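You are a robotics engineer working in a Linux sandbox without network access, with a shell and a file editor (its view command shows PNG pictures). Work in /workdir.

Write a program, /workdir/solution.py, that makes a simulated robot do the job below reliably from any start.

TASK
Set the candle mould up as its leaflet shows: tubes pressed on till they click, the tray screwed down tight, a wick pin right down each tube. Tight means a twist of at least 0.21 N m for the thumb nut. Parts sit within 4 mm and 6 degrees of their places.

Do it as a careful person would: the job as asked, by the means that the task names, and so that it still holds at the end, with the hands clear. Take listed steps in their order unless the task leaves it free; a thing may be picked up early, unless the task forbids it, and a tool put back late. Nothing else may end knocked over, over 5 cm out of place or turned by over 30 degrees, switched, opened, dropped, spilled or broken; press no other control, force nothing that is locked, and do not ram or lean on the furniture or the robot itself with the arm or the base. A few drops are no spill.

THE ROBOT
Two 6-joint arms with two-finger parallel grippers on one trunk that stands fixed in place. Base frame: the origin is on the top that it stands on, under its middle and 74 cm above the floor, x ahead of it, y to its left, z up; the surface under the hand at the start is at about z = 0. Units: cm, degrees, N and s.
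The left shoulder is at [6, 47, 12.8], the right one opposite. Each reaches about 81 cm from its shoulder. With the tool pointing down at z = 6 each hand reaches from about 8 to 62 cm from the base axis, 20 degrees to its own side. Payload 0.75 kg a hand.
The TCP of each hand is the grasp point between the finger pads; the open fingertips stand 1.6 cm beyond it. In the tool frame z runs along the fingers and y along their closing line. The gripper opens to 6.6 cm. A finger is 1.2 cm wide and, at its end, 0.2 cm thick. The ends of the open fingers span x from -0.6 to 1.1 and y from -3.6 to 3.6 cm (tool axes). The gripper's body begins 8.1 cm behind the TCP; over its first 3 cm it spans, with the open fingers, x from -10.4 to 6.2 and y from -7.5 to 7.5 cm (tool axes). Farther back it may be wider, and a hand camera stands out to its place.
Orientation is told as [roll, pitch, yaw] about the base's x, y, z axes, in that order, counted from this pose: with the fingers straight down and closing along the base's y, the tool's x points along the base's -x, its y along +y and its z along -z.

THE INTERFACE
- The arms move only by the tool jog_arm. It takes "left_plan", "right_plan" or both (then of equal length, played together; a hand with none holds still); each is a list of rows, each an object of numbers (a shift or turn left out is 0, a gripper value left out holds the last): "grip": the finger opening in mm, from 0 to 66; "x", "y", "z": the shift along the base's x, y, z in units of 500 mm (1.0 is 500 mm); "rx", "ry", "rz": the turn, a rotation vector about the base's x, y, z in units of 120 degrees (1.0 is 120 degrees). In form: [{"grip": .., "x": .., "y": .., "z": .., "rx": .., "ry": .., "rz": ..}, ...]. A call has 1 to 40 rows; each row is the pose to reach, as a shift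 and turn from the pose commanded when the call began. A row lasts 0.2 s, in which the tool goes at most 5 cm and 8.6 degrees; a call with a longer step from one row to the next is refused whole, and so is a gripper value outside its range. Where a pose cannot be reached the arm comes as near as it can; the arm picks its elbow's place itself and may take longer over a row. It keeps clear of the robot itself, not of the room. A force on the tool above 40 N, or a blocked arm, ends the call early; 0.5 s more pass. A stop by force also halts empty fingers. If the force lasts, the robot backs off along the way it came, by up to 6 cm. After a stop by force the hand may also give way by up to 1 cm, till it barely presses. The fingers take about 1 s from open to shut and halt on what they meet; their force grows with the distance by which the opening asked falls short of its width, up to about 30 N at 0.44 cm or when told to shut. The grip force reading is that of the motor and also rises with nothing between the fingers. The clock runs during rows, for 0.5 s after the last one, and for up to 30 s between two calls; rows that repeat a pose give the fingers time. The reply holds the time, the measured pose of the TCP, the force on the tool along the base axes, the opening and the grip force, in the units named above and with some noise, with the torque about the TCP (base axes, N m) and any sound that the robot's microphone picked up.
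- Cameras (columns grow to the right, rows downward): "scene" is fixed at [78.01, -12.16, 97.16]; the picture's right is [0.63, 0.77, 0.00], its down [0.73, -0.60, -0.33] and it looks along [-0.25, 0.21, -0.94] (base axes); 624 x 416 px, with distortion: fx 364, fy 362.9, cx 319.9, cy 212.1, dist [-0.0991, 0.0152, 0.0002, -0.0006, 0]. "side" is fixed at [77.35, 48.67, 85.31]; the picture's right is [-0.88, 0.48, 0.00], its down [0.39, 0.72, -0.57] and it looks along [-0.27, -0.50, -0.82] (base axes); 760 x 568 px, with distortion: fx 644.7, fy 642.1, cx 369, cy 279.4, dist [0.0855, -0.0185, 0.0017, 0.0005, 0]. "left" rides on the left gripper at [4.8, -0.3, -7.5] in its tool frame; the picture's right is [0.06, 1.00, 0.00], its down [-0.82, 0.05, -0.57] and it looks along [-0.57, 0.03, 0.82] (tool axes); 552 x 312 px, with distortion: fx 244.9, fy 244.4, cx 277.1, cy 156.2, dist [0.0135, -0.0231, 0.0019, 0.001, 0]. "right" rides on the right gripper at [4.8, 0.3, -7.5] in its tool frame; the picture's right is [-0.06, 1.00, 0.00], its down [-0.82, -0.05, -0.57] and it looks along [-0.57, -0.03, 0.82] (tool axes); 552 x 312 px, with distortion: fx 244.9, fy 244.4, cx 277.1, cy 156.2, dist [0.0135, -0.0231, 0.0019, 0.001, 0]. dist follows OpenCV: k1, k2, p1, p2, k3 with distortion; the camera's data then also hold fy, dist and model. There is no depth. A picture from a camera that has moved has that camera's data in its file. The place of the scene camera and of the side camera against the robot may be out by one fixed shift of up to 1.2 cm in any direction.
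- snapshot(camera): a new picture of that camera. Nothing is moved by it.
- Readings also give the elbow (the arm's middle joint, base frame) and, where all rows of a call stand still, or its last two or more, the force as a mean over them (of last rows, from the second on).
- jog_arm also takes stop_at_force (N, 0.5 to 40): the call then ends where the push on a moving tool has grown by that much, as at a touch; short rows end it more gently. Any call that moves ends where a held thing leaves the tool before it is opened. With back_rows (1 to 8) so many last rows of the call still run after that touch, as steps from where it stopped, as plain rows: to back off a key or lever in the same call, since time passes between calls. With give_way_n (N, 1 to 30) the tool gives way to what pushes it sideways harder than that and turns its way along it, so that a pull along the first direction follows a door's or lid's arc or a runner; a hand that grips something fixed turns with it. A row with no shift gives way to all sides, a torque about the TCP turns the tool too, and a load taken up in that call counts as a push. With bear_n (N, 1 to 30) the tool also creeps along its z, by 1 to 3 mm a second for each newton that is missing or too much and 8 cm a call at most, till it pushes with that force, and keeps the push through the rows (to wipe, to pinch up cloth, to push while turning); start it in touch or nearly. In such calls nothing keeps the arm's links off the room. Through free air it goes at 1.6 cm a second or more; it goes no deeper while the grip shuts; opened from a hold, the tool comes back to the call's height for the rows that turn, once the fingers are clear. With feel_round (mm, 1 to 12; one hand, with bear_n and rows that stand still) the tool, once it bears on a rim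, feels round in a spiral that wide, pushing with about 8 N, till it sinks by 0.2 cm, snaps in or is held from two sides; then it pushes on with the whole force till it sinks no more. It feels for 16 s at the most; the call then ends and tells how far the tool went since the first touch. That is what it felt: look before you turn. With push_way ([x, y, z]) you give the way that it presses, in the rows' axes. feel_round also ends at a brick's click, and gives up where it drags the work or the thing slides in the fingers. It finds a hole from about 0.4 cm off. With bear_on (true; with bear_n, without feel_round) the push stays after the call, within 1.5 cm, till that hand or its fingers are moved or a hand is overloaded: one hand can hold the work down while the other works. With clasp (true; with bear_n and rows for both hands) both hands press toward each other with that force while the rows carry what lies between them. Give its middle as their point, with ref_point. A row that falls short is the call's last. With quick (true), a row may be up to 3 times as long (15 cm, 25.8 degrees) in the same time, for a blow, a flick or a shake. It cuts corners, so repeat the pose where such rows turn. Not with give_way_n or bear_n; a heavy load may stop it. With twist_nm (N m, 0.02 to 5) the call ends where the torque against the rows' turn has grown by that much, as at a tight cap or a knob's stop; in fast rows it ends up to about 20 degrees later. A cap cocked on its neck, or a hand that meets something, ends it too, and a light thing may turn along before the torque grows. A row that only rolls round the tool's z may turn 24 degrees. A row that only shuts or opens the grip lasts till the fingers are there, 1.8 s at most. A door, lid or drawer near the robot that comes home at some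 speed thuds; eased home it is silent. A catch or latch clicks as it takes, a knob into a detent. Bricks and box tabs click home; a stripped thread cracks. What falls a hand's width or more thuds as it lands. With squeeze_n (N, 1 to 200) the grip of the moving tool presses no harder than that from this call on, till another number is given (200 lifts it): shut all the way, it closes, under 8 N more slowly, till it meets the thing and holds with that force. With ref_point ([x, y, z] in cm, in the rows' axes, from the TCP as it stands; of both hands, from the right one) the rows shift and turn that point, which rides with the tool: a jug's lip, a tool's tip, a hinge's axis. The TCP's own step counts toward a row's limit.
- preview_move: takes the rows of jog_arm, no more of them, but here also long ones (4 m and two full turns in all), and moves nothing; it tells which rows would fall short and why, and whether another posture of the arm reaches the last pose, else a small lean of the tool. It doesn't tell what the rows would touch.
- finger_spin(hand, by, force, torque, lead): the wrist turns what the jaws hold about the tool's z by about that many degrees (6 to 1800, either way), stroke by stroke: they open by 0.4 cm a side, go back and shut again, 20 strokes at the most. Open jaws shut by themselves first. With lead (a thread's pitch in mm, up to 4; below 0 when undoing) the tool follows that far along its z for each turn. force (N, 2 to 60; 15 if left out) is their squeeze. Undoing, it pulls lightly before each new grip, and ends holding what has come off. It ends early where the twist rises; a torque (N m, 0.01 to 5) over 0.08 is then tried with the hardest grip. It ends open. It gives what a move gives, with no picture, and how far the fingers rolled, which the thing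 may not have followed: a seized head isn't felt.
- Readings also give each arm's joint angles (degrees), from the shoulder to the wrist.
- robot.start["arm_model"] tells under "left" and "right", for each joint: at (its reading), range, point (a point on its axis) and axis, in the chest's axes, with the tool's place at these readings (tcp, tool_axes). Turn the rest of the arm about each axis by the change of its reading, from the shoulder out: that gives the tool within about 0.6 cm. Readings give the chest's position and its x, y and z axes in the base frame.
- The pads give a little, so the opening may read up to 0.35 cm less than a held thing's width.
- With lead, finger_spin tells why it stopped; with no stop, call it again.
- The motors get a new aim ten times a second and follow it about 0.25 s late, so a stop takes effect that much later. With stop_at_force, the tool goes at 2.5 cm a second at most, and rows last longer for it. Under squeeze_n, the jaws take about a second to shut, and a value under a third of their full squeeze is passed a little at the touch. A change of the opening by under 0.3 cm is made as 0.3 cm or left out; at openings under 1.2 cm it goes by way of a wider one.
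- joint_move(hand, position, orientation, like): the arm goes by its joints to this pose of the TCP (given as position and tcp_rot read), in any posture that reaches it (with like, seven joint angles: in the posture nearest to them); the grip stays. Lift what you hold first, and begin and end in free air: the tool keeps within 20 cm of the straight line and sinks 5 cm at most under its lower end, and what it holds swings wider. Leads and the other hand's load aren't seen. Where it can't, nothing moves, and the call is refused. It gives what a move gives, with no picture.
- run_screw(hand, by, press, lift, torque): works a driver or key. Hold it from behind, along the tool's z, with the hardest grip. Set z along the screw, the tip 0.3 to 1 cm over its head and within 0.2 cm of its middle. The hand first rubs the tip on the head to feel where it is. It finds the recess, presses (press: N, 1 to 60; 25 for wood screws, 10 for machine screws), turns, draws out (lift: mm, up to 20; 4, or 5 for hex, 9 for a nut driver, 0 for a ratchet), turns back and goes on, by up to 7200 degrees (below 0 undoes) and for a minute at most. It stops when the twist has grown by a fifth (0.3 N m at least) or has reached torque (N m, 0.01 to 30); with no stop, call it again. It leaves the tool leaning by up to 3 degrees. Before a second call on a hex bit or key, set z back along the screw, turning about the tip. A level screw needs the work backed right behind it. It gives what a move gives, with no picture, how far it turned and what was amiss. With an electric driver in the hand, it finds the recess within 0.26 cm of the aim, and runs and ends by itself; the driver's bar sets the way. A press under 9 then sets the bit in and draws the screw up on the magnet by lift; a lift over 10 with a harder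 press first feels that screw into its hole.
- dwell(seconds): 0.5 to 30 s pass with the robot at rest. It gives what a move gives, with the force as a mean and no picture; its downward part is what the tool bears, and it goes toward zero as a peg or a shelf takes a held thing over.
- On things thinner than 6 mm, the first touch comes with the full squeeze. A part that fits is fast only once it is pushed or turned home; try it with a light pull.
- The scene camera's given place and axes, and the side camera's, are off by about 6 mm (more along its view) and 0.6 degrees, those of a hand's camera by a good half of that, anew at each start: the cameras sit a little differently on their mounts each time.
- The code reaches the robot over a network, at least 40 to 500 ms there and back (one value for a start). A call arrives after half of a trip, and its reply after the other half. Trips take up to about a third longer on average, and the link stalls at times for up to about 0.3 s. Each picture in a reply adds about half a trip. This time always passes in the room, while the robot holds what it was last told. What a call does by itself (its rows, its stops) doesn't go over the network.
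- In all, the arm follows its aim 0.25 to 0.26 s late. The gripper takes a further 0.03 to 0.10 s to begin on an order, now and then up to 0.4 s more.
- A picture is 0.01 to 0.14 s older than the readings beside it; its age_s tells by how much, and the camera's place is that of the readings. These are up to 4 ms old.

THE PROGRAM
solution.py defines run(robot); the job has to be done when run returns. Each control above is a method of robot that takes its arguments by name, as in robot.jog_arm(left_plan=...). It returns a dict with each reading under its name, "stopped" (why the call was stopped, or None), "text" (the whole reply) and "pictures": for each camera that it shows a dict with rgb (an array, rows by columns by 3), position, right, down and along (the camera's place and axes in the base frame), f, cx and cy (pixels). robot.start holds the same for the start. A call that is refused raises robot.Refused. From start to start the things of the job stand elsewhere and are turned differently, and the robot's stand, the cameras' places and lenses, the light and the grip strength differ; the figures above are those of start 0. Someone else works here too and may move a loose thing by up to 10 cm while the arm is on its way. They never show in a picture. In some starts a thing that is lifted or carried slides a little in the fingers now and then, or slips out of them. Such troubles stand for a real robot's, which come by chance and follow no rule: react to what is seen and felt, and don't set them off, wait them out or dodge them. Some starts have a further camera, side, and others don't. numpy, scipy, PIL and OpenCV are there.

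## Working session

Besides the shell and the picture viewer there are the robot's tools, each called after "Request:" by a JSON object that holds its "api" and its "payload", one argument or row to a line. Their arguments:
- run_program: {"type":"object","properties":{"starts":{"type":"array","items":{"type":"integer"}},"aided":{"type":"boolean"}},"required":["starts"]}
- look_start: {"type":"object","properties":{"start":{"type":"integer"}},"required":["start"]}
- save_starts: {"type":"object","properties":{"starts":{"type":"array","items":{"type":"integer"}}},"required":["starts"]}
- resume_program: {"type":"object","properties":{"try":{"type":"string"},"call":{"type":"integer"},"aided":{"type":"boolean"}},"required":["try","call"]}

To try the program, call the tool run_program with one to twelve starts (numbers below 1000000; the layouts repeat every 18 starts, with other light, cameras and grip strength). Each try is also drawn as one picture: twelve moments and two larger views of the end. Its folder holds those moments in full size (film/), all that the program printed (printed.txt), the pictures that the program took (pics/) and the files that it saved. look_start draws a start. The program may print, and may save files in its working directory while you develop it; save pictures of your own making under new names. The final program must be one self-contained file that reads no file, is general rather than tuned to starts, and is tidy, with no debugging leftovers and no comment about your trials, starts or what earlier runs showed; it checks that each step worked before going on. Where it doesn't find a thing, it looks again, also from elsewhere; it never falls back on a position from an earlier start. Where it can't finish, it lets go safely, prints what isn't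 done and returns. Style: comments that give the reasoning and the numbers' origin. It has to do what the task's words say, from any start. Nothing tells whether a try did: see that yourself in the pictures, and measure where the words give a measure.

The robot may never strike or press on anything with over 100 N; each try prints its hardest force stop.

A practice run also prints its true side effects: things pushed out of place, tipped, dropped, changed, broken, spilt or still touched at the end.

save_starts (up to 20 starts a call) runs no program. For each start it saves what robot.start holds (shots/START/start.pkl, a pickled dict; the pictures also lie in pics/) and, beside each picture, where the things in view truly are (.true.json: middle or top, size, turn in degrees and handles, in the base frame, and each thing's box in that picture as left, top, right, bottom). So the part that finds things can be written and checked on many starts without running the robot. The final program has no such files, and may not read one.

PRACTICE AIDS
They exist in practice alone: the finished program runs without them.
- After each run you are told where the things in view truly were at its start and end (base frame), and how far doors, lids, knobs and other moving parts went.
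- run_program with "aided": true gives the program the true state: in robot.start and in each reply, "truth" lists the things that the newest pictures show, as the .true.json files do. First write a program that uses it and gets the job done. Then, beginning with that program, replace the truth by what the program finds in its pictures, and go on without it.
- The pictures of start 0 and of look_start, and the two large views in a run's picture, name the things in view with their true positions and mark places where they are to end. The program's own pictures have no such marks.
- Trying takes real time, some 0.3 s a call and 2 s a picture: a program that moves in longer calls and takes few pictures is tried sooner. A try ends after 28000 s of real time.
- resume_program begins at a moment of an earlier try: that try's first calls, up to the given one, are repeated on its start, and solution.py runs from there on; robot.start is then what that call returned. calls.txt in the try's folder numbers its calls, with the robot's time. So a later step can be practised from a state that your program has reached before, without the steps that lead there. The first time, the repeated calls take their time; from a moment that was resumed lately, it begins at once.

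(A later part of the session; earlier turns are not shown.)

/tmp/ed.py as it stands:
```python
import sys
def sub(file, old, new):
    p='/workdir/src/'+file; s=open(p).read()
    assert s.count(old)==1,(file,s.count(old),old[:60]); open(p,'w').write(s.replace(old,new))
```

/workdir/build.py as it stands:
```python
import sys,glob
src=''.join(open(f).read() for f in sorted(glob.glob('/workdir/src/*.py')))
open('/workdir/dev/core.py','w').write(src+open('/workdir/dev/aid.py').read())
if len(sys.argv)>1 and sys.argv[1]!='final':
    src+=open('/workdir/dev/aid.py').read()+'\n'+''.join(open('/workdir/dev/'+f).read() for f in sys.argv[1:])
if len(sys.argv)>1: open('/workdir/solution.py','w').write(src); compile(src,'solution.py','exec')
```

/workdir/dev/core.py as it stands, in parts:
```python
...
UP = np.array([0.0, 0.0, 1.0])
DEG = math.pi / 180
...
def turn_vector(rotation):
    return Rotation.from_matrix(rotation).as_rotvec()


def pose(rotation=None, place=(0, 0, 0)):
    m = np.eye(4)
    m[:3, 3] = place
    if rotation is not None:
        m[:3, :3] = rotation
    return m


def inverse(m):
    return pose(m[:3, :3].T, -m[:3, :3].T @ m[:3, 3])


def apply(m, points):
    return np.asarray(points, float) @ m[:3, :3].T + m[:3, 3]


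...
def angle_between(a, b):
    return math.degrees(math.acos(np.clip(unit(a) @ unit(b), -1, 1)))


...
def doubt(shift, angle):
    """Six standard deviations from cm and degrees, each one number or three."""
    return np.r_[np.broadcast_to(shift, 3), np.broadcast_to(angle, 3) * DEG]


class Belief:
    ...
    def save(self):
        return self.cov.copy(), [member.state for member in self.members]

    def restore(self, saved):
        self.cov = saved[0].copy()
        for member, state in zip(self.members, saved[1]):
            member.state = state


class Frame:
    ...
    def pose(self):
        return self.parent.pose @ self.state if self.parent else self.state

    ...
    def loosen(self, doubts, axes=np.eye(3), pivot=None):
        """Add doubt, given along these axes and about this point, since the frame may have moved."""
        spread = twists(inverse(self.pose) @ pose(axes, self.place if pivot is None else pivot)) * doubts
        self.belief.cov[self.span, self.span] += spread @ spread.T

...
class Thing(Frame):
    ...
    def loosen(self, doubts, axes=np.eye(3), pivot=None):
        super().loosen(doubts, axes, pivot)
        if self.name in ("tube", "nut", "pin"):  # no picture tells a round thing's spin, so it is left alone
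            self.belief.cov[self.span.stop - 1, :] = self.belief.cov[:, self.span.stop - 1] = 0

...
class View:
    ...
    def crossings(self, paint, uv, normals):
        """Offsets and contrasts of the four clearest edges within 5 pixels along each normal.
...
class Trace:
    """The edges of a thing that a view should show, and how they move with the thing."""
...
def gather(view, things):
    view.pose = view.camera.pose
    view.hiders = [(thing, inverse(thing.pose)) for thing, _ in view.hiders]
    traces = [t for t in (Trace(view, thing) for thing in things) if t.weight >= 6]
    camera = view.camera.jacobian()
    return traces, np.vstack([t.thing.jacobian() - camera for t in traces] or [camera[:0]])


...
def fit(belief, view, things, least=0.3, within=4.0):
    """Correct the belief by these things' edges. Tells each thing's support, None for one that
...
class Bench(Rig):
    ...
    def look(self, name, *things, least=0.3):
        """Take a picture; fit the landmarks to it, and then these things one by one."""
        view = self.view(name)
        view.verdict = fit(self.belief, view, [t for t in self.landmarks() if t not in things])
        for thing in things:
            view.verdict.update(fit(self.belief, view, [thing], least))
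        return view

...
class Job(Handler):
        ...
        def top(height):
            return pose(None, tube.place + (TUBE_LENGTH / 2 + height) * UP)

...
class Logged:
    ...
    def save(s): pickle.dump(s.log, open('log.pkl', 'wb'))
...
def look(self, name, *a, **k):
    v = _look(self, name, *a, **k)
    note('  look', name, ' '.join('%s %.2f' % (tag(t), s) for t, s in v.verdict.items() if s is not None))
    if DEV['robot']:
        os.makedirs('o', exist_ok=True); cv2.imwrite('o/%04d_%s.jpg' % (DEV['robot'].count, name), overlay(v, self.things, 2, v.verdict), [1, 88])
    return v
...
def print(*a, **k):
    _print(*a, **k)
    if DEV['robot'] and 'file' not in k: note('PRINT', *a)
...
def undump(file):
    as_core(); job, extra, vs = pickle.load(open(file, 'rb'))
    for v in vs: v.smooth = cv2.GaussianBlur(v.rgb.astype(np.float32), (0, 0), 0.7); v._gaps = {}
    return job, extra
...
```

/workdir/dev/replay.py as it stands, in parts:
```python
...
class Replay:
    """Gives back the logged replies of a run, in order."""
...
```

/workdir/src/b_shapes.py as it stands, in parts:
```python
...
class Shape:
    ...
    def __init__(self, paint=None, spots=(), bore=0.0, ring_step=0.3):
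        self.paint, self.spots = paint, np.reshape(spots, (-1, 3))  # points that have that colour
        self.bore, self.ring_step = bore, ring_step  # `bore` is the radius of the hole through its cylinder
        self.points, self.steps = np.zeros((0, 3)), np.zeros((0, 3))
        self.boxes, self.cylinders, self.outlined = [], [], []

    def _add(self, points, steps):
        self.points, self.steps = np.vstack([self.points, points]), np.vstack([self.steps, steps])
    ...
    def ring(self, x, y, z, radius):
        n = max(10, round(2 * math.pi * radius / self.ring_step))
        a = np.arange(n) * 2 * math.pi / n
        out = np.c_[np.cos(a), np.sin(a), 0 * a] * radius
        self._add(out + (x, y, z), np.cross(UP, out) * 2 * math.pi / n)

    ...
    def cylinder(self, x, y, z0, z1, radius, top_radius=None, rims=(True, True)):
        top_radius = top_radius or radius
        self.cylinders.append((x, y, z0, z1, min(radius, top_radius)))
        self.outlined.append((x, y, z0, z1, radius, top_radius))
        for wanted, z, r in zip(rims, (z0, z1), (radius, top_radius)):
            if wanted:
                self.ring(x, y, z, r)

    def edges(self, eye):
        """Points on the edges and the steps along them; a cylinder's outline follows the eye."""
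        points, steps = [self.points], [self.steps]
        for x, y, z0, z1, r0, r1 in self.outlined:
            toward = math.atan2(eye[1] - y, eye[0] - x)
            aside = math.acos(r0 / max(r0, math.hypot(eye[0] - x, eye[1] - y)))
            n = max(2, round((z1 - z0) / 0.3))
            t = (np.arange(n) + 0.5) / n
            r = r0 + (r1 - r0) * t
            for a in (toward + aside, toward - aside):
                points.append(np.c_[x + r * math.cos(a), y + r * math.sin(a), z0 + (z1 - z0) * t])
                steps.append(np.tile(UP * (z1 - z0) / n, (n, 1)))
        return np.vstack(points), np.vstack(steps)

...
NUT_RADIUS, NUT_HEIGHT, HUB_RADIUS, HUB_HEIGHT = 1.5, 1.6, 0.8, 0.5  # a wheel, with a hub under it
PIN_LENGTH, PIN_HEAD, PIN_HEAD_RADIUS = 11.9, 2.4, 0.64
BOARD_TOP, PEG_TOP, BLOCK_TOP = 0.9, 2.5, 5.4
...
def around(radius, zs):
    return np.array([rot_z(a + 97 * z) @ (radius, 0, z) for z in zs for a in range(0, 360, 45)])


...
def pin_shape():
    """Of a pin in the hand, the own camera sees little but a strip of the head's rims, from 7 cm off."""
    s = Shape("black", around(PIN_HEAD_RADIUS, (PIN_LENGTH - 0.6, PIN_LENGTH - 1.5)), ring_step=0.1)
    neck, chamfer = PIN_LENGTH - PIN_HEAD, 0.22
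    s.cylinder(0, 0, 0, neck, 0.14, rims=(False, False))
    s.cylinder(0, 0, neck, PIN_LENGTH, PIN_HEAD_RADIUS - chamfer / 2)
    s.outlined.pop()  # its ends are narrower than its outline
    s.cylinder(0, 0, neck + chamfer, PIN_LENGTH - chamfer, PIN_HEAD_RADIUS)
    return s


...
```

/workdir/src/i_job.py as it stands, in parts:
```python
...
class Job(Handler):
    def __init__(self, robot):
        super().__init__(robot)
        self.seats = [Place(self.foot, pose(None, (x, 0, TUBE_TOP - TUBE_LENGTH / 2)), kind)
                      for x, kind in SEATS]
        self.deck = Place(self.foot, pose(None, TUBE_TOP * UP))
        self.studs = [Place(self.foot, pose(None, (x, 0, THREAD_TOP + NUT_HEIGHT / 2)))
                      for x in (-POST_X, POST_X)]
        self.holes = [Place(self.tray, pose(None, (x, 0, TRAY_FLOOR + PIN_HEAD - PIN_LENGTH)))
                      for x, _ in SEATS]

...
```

View /workdir/view/a.png

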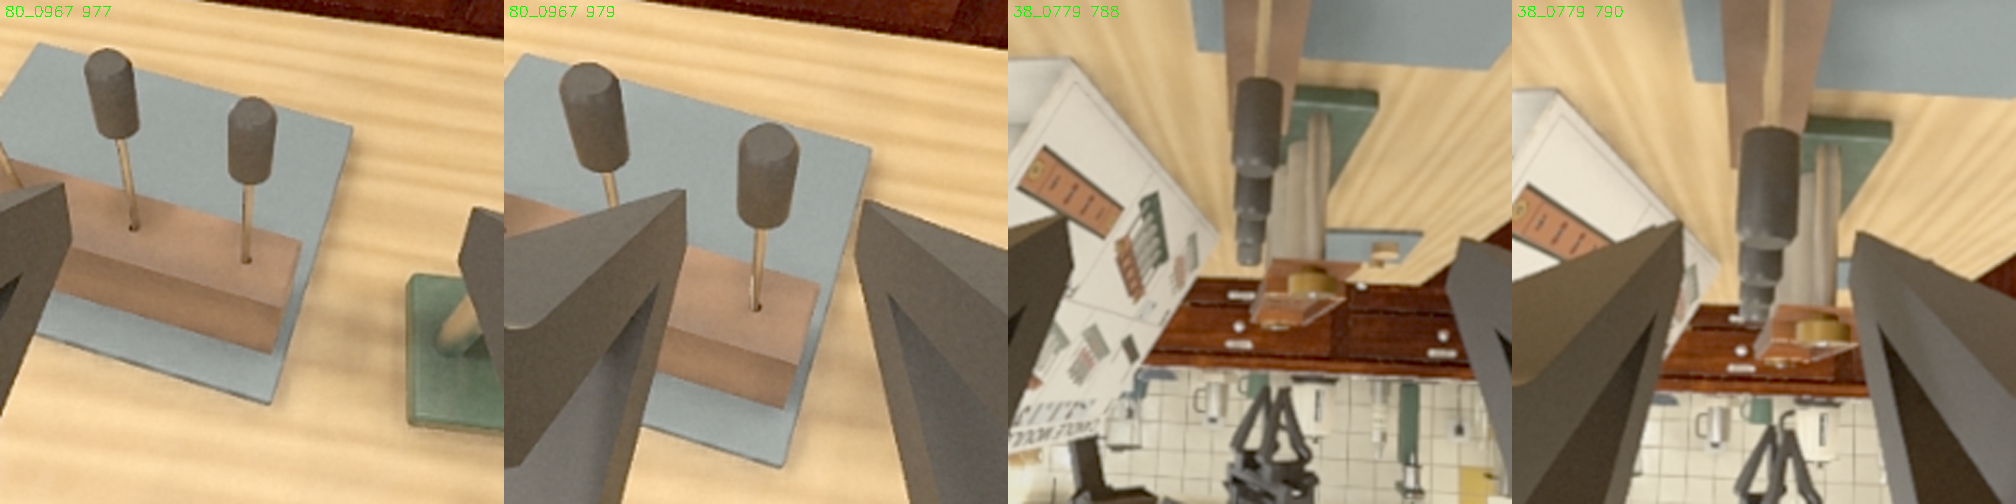

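```bash
cd /workdir; cat > /tmp/e2.py <<'E'
import sys; sys.path.insert(0,'/tmp')
from ed import sub
sub('b_shapes.py','''        self.boxes, self.cylinders, self.outlined = [], [], []
''','''        self.boxes, self.cylinders, self.outlined = [], [], []
        self.rounded = []  # the numbers of points on rims round the z axis that show only as an outline
''')
sub('b_shapes.py','''        points, steps = [self.points], [self.steps]
''','''        facing = [k for k in self.rounded if (eye - self.points[k])[:2] @ self.points[k, :2] > 0]
        points, steps = [np.delete(self.points, facing, 0)], [np.delete(self.steps, facing, 0)]
''')
sub('b_shapes.py','''    neck, chamfer = PIN_LENGTH - PIN_HEAD, 0.22
    s.cylinder(0, 0, 0, neck, 0.14, rims=(False, False))
    s.cylinder(0, 0, neck, PIN_LENGTH, PIN_HEAD_RADIUS - chamfer / 2)
    s.outlined.pop()  # its ends are narrower than its outline
    s.cylinder(0, 0, neck + chamfer, PIN_LENGTH - chamfer, PIN_HEAD_RADIUS)
    return s
''','''    neck, chamfer = PIN_LENGTH - PIN_HEAD, PIN_LENGTH - 0.22
    s.ring(0, 0, chamfer, PIN_HEAD_RADIUS)
    s.rounded = range(len(s.points))
    s.cylinder(0, 0, 0, neck, 0.14, rims=(False, False))
    s.cylinder(0, 0, neck, chamfer, PIN_HEAD_RADIUS, rims=(True, False))
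    s.cylinder(0, 0, chamfer, PIN_LENGTH, PIN_HEAD_RADIUS, 0.53, rims=(False, True))
    return s
''')
E
python3 /tmp/e2.py; python3 build.py; cd dev; cat > t72.py <<'E'
from t66 import *
from scipy.optimize import least_squares
# old pickles have shapes without the new fields
Shape.rounded=[]
def shape(head,cz,rt,R,shaft=.14):
    s=Shape("black", around(PIN_HEAD_RADIUS, (PIN_LENGTH - 0.6, PIN_LENGTH - 1.5)), ring_step=0.1)
    neck,ch=PIN_LENGTH-head,PIN_LENGTH-cz
    s.ring(0,0,ch,R); s.rounded=range(len(s.points))
    s.cylinder(0,0,0,neck,shaft,rims=(False,False)); s.cylinder(0,0,neck,ch,R,rims=(True,False)); s.cylinder(0,0,ch,PIN_LENGTH,R,rt,rims=(False,True))
    return s
cases=[]
for f in sorted(glob.glob('/tmp/pin/*.ck'))[::2]:
    run=os.path.basename(f)[:-8]; j,count=undump(f); R=Replay(run,count); j.robot=R; R.job=j
    arm=[x for x in j.arms.values() if x.load][0]; t=arm.load; v=j.look(arm.side); j.robot=None
    t.loosen(doubt((0.2,0.03,0.2),(0.7,1.5,0.7)),arm.pose[:3,:3],arm.pose[:3,3])
    cases.append((j,arm,t,v,j.belief.save(),t.state.copy()))
def score(p):
    s=shape(*p); out=[]
    for j,arm,t,v,saved,st in cases:
        j.belief.restore(saved); t.shape=s; fit(j.belief,v,[t],0.2); gather(v,[]); tr=Trace(v,t)
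        off,con=v.crossings('black',tr.uv,tr.normals); like=(np.minimum(con,.15)/.15*np.exp(-.5*(off/.5)**2)).max(1)
        head=apply(inverse(t.pose),tr.points)[:,2]>PIN_LENGTH-p[0]-.01
        d=inverse(st)@t.state; top=apply(d,(0,0,PIN_LENGTH))-(0,0,PIN_LENGTH)
        tool=t.state@inverse(st)
        out.append((like[head]@tr.weights[head]/tr.weights[head].sum(),top[2],turn_vector(tool[:3,:3])[1]/DEG,round(angle_between(st[:3,2],-UP),-1)*np.sign(st[0,2])))
    o=np.array(out); groups=' '.join('%+d:%.2f/z%+.2f/%+.1f±%.1f'%(g,*o[o[:,3]==g,:3].mean(0),o[o[:,3]==g,2].std()) for g in np.unique(o[:,3]) if (o[:,3]==g).sum()>2)
    print(p,'%.3f'%o[:,0].mean(),groups,flush=True); return o[:,0].mean()
for p in [(2.4,.22,.53,.64),(2.2,.22,.53,.64),(2.3,.22,.53,.64),(2.4,.15,.53,.64),(2.4,.15,.5,.64),(2.4,.1,.55,.65),(2.4,.15,.55,.65),(2.4,.15,.52,.65),(2.2,.15,.53,.65),(2.4,.3,.53,.65)]: score(p)
E
time OMP_NUM_THREADS=1 python3 t72.py
```

```text
(2.4, 0.22, 0.53, 0.64) 0.760 -60:0.64/z+0.11/+1.2±1.8 +10:0.81/z-0.09/+0.6±0.8 +40:0.74/z-0.08/+0.7±0.5
(2.2, 0.22, 0.53, 0.64) 0.785 -60:0.76/z+0.04/-0.1±1.8 +10:0.82/z-0.02/+1.6±0.9 +40:0.74/z-0.04/+0.3±0.5
(2.3, 0.22, 0.53, 0.64) 0.781 -60:0.77/z+0.11/+0.2±1.3 +10:0.82/z-0.06/+1.1±0.9 +40:0.74/z-0.05/+0.5±0.5
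(2.4, 0.15, 0.53, 0.64) 0.788 -60:0.65/z+0.07/+1.4±0.5 +10:0.69/z-0.19/+0.8±0.8 +40:0.82/z-0.21/+0.6±0.5
(2.4, 0.15, 0.5, 0.64) 0.832 -60:0.64/z+0.07/+1.7±0.9 +10:0.61/z-0.11/-0.0±0.8 +40:0.93/z+0.03/+1.5±0.4
(2.4, 0.1, 0.55, 0.65) 0.769 -60:0.72/z+0.03/+1.7±0.4 +10:0.62/z-0.44/+1.5±0.9 +40:0.82/z-0.48/+0.1±0.4
(2.4, 0.15, 0.55, 0.65) 0.755 -60:0.67/z+0.07/+1.5±0.4 +10:0.73/z-0.37/+1.3±1.0 +40:0.75/z-0.36/+0.2±0.5
(2.4, 0.15, 0.52, 0.65) 0.836 -60:0.66/z+0.07/+1.8±0.7 +10:0.59/z-0.20/+0.4±0.8 +40:0.93/z-0.19/+1.1±0.5
(2.2, 0.15, 0.53, 0.65) 0.833 -60:0.76/z-0.00/+0.8±0.6 +10:0.65/z-0.18/+1.7±0.9 +40:0.88/z-0.26/+0.3±0.5
(2.4, 0.3, 0.53, 0.65) 0.777 -60:0.67/z+0.11/+0.7±2.3 +10:0.82/z-0.02/+0.2±0.9 +40:0.75/z+0.03/+1.0±0.5
real	0m15.737s
user	0m14.460s
sys	0m1.023s
```

```bash
cd /workdir/dev; sed -i 's/return o\[:,0\].mean()/return np.mean([o[o[:,3]==g,0].mean()-.3*abs(o[o[:,3]==g,1].mean())-.03*abs(o[o[:,3]==g,2].mean()) for g in (-60,10,40,40)])/; $d' t72.py; cat >> t72.py <<'E'
import io,contextlib
p=np.array((2.25,.18,.51,.65)); step_=np.array((.06,.03,.012,.01))
def q(p):
    with contextlib.redirect_stdout(io.StringIO()): return score(tuple(p))
best=q(p)
for it in range(4):
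    for k in range(4):
        for s in (1,-1):
            while True:
                c=p.copy(); c[k]+=s*step_[k]; v=q(c)
                if v<=best: break
                p,best=c,v
    step_*=.7; print('%.3f'%best,end=' '); score(tuple(np.round(p,3).tolist()))
E
time OMP_NUM_THREADS=1 python3 t72.py
```

```text
0.789 (2.19, 0.21, 0.51, 0.65) 0.861 -60:0.76/z+0.01/+0.1±1.3 +10:0.67/z+0.02/+0.9±0.9 +40:0.92/z-0.02/+1.1±0.5
0.790 (2.232, 0.21, 0.51, 0.65) 0.863 -60:0.78/z+0.04/-0.5±2.4 +10:0.66/z+0.01/+0.7±0.9 +40:0.92/z-0.02/+1.2±0.5
0.791 (2.203, 0.21, 0.51, 0.65) 0.862 -60:0.76/z+0.01/+0.2±1.2 +10:0.67/z+0.01/+0.8±0.9 +40:0.93/z-0.02/+1.1±0.5
0.792 (2.203, 0.22, 0.51, 0.65) 0.861 -60:0.78/z+0.04/-0.3±1.8 +10:0.69/z+0.03/+0.8±0.9 +40:0.92/z-0.01/+1.1±0.5
real	0m51.393s
user	0m48.370s
sys	0m1.116s
```

```bash
cd /workdir; grep -n "PIN_HEAD\b" src/*.py | cut -c1-140; cat > /tmp/e3.py <<'E'
import sys; sys.path.insert(0,'/tmp')
from ed import sub
sub('b_shapes.py','PIN_LENGTH, PIN_HEAD, PIN_HEAD_RADIUS = 11.9, 2.4, 0.64','PIN_LENGTH, PIN_HEAD_RADIUS, PIN_PROUD = 11.9, 0.65, 2.4  # right down, it stands so far over the tray\'s floor')
sub('b_shapes.py','neck, chamfer = PIN_LENGTH - PIN_HEAD, PIN_LENGTH - 0.22','neck, chamfer = PIN_LENGTH - 2.2, PIN_LENGTH - 0.21')
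sub('b_shapes.py','PIN_HEAD_RADIUS, 0.53,','PIN_HEAD_RADIUS, 0.51,')
sub('i_job.py','TRAY_FLOOR + PIN_HEAD - PIN_LENGTH','TRAY_FLOOR + PIN_PROUD - PIN_LENGTH')
sub('i_job.py','PIN_LENGTH - PIN_HEAD\n','PIN_LENGTH - PIN_PROUD\n')
E
python3 /tmp/e3.py; grep -n "PIN_HEAD\b" src/*.py dev/aid.py; echo 'Shape.rounded = []' >> dev/aid.py; python3 build.py; cd dev; (OMP_NUM_THREADS=1 python3 t69.py do > /tmp/t69_do.txt 2>&1 &); time OMP_NUM_THREADS=1 python3 t69.py d > /tmp/t69_d.txt 2>&1; sleep 15; paste <(cut -c1-75 /tmp/t69_d.txt | awk '{printf "%-75s\n",$0}') <(cut -d' ' -f3- /tmp/t69_do.txt) | cut -c5-150 | grep "°\|X\|\[\|in 0.[2-9]"
```

```text
src/b_shapes.py:125:PIN_LENGTH, PIN_HEAD, PIN_HEAD_RADIUS = 11.9, 2.4, 0.64
src/b_shapes.py:189:    neck, chamfer = PIN_LENGTH - PIN_HEAD, PIN_LENGTH - 0.22
src/i_job.py:30:        self.holes = [Place(self.tray, pose(None, (x, 0, TRAY_FLOOR + PIN_HEAD - PIN_LENGTH)))
src/i_job.py:223:        arm, hole, entry = plan.arm, plan.goal, PIN_LENGTH - PIN_HEAD
start38 779 2° | X 0.32 z+0.15 | 2° | in 0.08                          	2° | X 0.32 z+0.16 | 2° | in 0.12
start53 1021 3° | 5° | in 0.10                                         	3° | 2° | in 0.10
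start53 1304 X 0.47 z+0.03 | X 0.08 z+0.08 | X 0.39 z+0.10             	2° | X 0.14 z+0.01 | X 0.28 z+0.07 | X 0.44 z+0.10
start62 1087 X 0.30 z+0.12 | in 0.11                                   	X 0.29 z+0.08 | in 0.11
start67 924 X 0.20 z+0.27 | X 0.28 z+0.07 | in 0.10                    	X 0.18 z+0.26 | X 0.28 z+0.07 | in 0.09
start68 895 2° | in 0.11                                               	2° | in 0.11
start68 999 X 0.12 z+0.06 | in 0.09                                    	X 0.12 z+0.07 | in 0.05
start55 761 X 0.31 z-0.14 | in 0.12                                    	X 0.31 z-0.14 | in 0.12
start55 899 in 0.20                                                    	in 0.24
start55 963 in 0.24                                                    	in 0.23
start65 1023 2° | X 0.17 z-0.03 | 2° | in 0.53                         	2° | 2° | X 0.16 z-0.04 | in 0.62
start65 1129 2° | in 0.02                                              	2° | in 0.03
start65 1253 3° | in 0.04                                              	3° | in 0.03
start71 814 2° | 3° | in 0.13                                          	2° | in 0.09
start71 1044 2° | X 0.42 z+0.15 | in 0.19                              	X 0.30 z+0.14 | in 0.22
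start76 1181 2° | in 0.08                                              	2° | in 0.02
start85 882 in 0.30                                                    	in 0.32
start80 967 X 0.28 z+0.19 | X 0.36 z+0.09 | X 0.30 z+0.10              	X 0.27 z+0.18 | X 0.37 z+0.09 | X 0.29 z+0.09
start80 1202 3° | 2° | X 0.35 z+0.07 | X 0.34 z+0.11 | X 0.22 z+0.14   	3° | 2° | X 0.33 z+0.07 | X 0.34 z+0.11 | X 0.22 z+0.13
start80 1319 6° | X 0.33 z+0.19 | X 0.33 z+0.12 | 3° | X 0.38 z+0.09   	6° | X 0.33 z+0.19 | X 0.32 z+0.12 | X 0.58 z+0.10
start80 1479 4° | X 0.29 z+0.08 | 3° | X 0.37 z+0.27 | X 0.41 z+0.21   	4° | X 0.31 z+0.08 | 2° | X 0.38 z+0.27 | 4° | X 0.48 z+0.22
start80 1773 X 0.27 z+0.10 | X 0.32 z+0.05 | X 0.27 z+0.13             	X 0.27 z+0.09 | X 0.32 z+0.06 | X 0.26 z+0.13
start80 2001 3° | X 0.27 z+0.02 | X 0.23 z+0.04 | X 0.13 z+0.20        	3° | X 0.27 z+0.02 | X 0.22 z+0.05 | X 0.13 z+0.20
start80 2264 X 0.34 z+0.23 | X 0.38 z+0.03 | in 0.16                   	X 0.32 z+0.08 | X 0.38 z-0.00 | in 0.17
start80 2348 5° | X 0.46 z+0.19 | X 0.21 z+0.25                        	5° | X 0.46 z+0.19 | X 0.21 z+0.25
start80 2468 2° | 6° | X 0.31 z+0.04                                   	2° | 6° | X 0.31 z+0.04
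start80 2610 6° | X 0.25 z+0.80 | X 0.36 z+0.74 | 4° | X 0.24 z+0.07   	6° | X 0.25 z+0.80 | X 0.37 z+0.75 | X 1.02 z+0.22
start86 1041 2° | X 0.25 z-0.22 | in 0.15                              	2° | X 0.25 z-0.22 | in 0.16
start86 1127 2° | in 0.05                                              	2° | in 0.05
start86 1308 2° | in 0.22                                              	2° | in 0.23
 60 [0.1  0.14 0.19 1.03]                                              	60 [0.1  0.12 0.22 1.04]
38 [0.12 0.19 0.25 0.8 ]                                               	38 [0.11 0.19 0.25 0.8 ]
real	3m19.592s
user	3m11.970s
sys	0m2.555s
```

```bash
cd /workdir; grep -n "^def resume" -A12 dev/aid.py; grep -n "^def full" -A32 dev/aid.py; head -3 runs/046_start60/calls.txt | cut -c1-150; grep -n "^ *156\b" runs/046_start60/calls.txt | cut -c1-100;  grep -n "^ *1041\b" runs/046_start86/calls.txt | cut -c1-100; grep CHECKPOINT runs/046_start60/notes.txt | sed -n 5p
```

```text
161:def resume(robot, name):
162-    import glob
163-    s = os.getcwd().rsplit('_start', 1)[1]
164-    f = sorted(glob.glob('/workdir/runs/*_start%s/%s.ck' % (s, name)))[-1]
165-    robot, job = start_job(robot, f)
166-    job.surveyed = True
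167-    for a in job.arms.values(): a.tried = getattr(a, 'tried', [])
168-    if not hasattr(job, 'seats'):
169-        fresh = Job(robot)
170-        job.seats, job.deck, job.studs, job.holes = fresh.seats, fresh.deck, fresh.studs, fresh.holes
171-        for p in job.seats + job.studs + [job.deck]: p.base = job.foot
172-        for p in job.holes: p.base = job.tray
173-        for k, t in job.seated.items(): job.seats[k].thing, job.seats[k].fast = t, True
194:def full(robot, job=None):
195-    if job is None: robot, job = start_job(robot)
196-    agenda, n = job.agenda, [0]
197-    def spy():
198-        for what, step in agenda():
199-            def go(step=step, what=what):
200-                del job.agenda
201-                try: n[0] += 1; checkpoint(job, 'c%04d' % robot.count); note('STEP', what)
202-                finally: job.agenda = spy
203-                if n[0] > DEV.get('most', 99): raise SystemError('enough')
204-                r = job.robot; del job.agenda
205-                try: step()
206-                finally: job.agenda = spy
207-            yield what, go
208-    job.agenda = spy
209-    try: left = job.work(); print('LEFT', left, 'time %.0f real %.0f' % (robot.time, time.time() - robot.t0))
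210-    except Exception: traceback.print_exc(); note('EXC', traceback.format_exc())
211-    finally: robot.save()
212-Shape.rounded = []
1 26.1 s joint_move
2 30.4 s jog_arm
3 31.5 s joint_move
156:156 403.8 s jog_arm
1041:1041 2251.5 s jog_arm
 156 CHECKPOINT c0156 time 404 real 501
```

```bash
cd /workdir; ls; wc -l src/*.py; awk 'length>110{print FILENAME": "FNR}' src/*.py; cat build.py; cat dev/q13.py; cat dev/q12.py; ls runs | tail -20
```

```text
build.py
dev
kin0.py
pics
runs
shots
solution.py
src
start0
view
   176 src/a_geom.py
   258 src/b_shapes.py
   452 src/c_vision.py
   458 src/d_arm.py
   149 src/e_find.py
   131 src/f_bench.py
   243 src/g_plan.py
   252 src/h_hand.py
   315 src/i_job.py
  2434 total
import sys,glob
src=''.join(open(f).read() for f in sorted(glob.glob('/workdir/src/*.py')))
open('/workdir/dev/core.py','w').write(src+open('/workdir/dev/aid.py').read())
if len(sys.argv)>1 and sys.argv[1]!='final':
    src+=open('/workdir/dev/aid.py').read()+'\n'+''.join(open('/workdir/dev/'+f).read() for f in sys.argv[1:])
if len(sys.argv)>1: open('/workdir/solution.py','w').write(src); compile(src,'solution.py','exec')
def run(robot):
    robot, job = resume(robot, 'c0687'); job.failures = 2; DEV['most'] = 1
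    full(robot, job)
def run(robot):
    full(robot)
042_start52
043_start38
043_start53
043_start58
043_start62
043_start67
043_start68
044_start55
044_start64
044_start65
044_start71
044_start76
044_start85
045_start64
046_start60
046_start73
046_start80
046_start82
046_start86
046_start94
```

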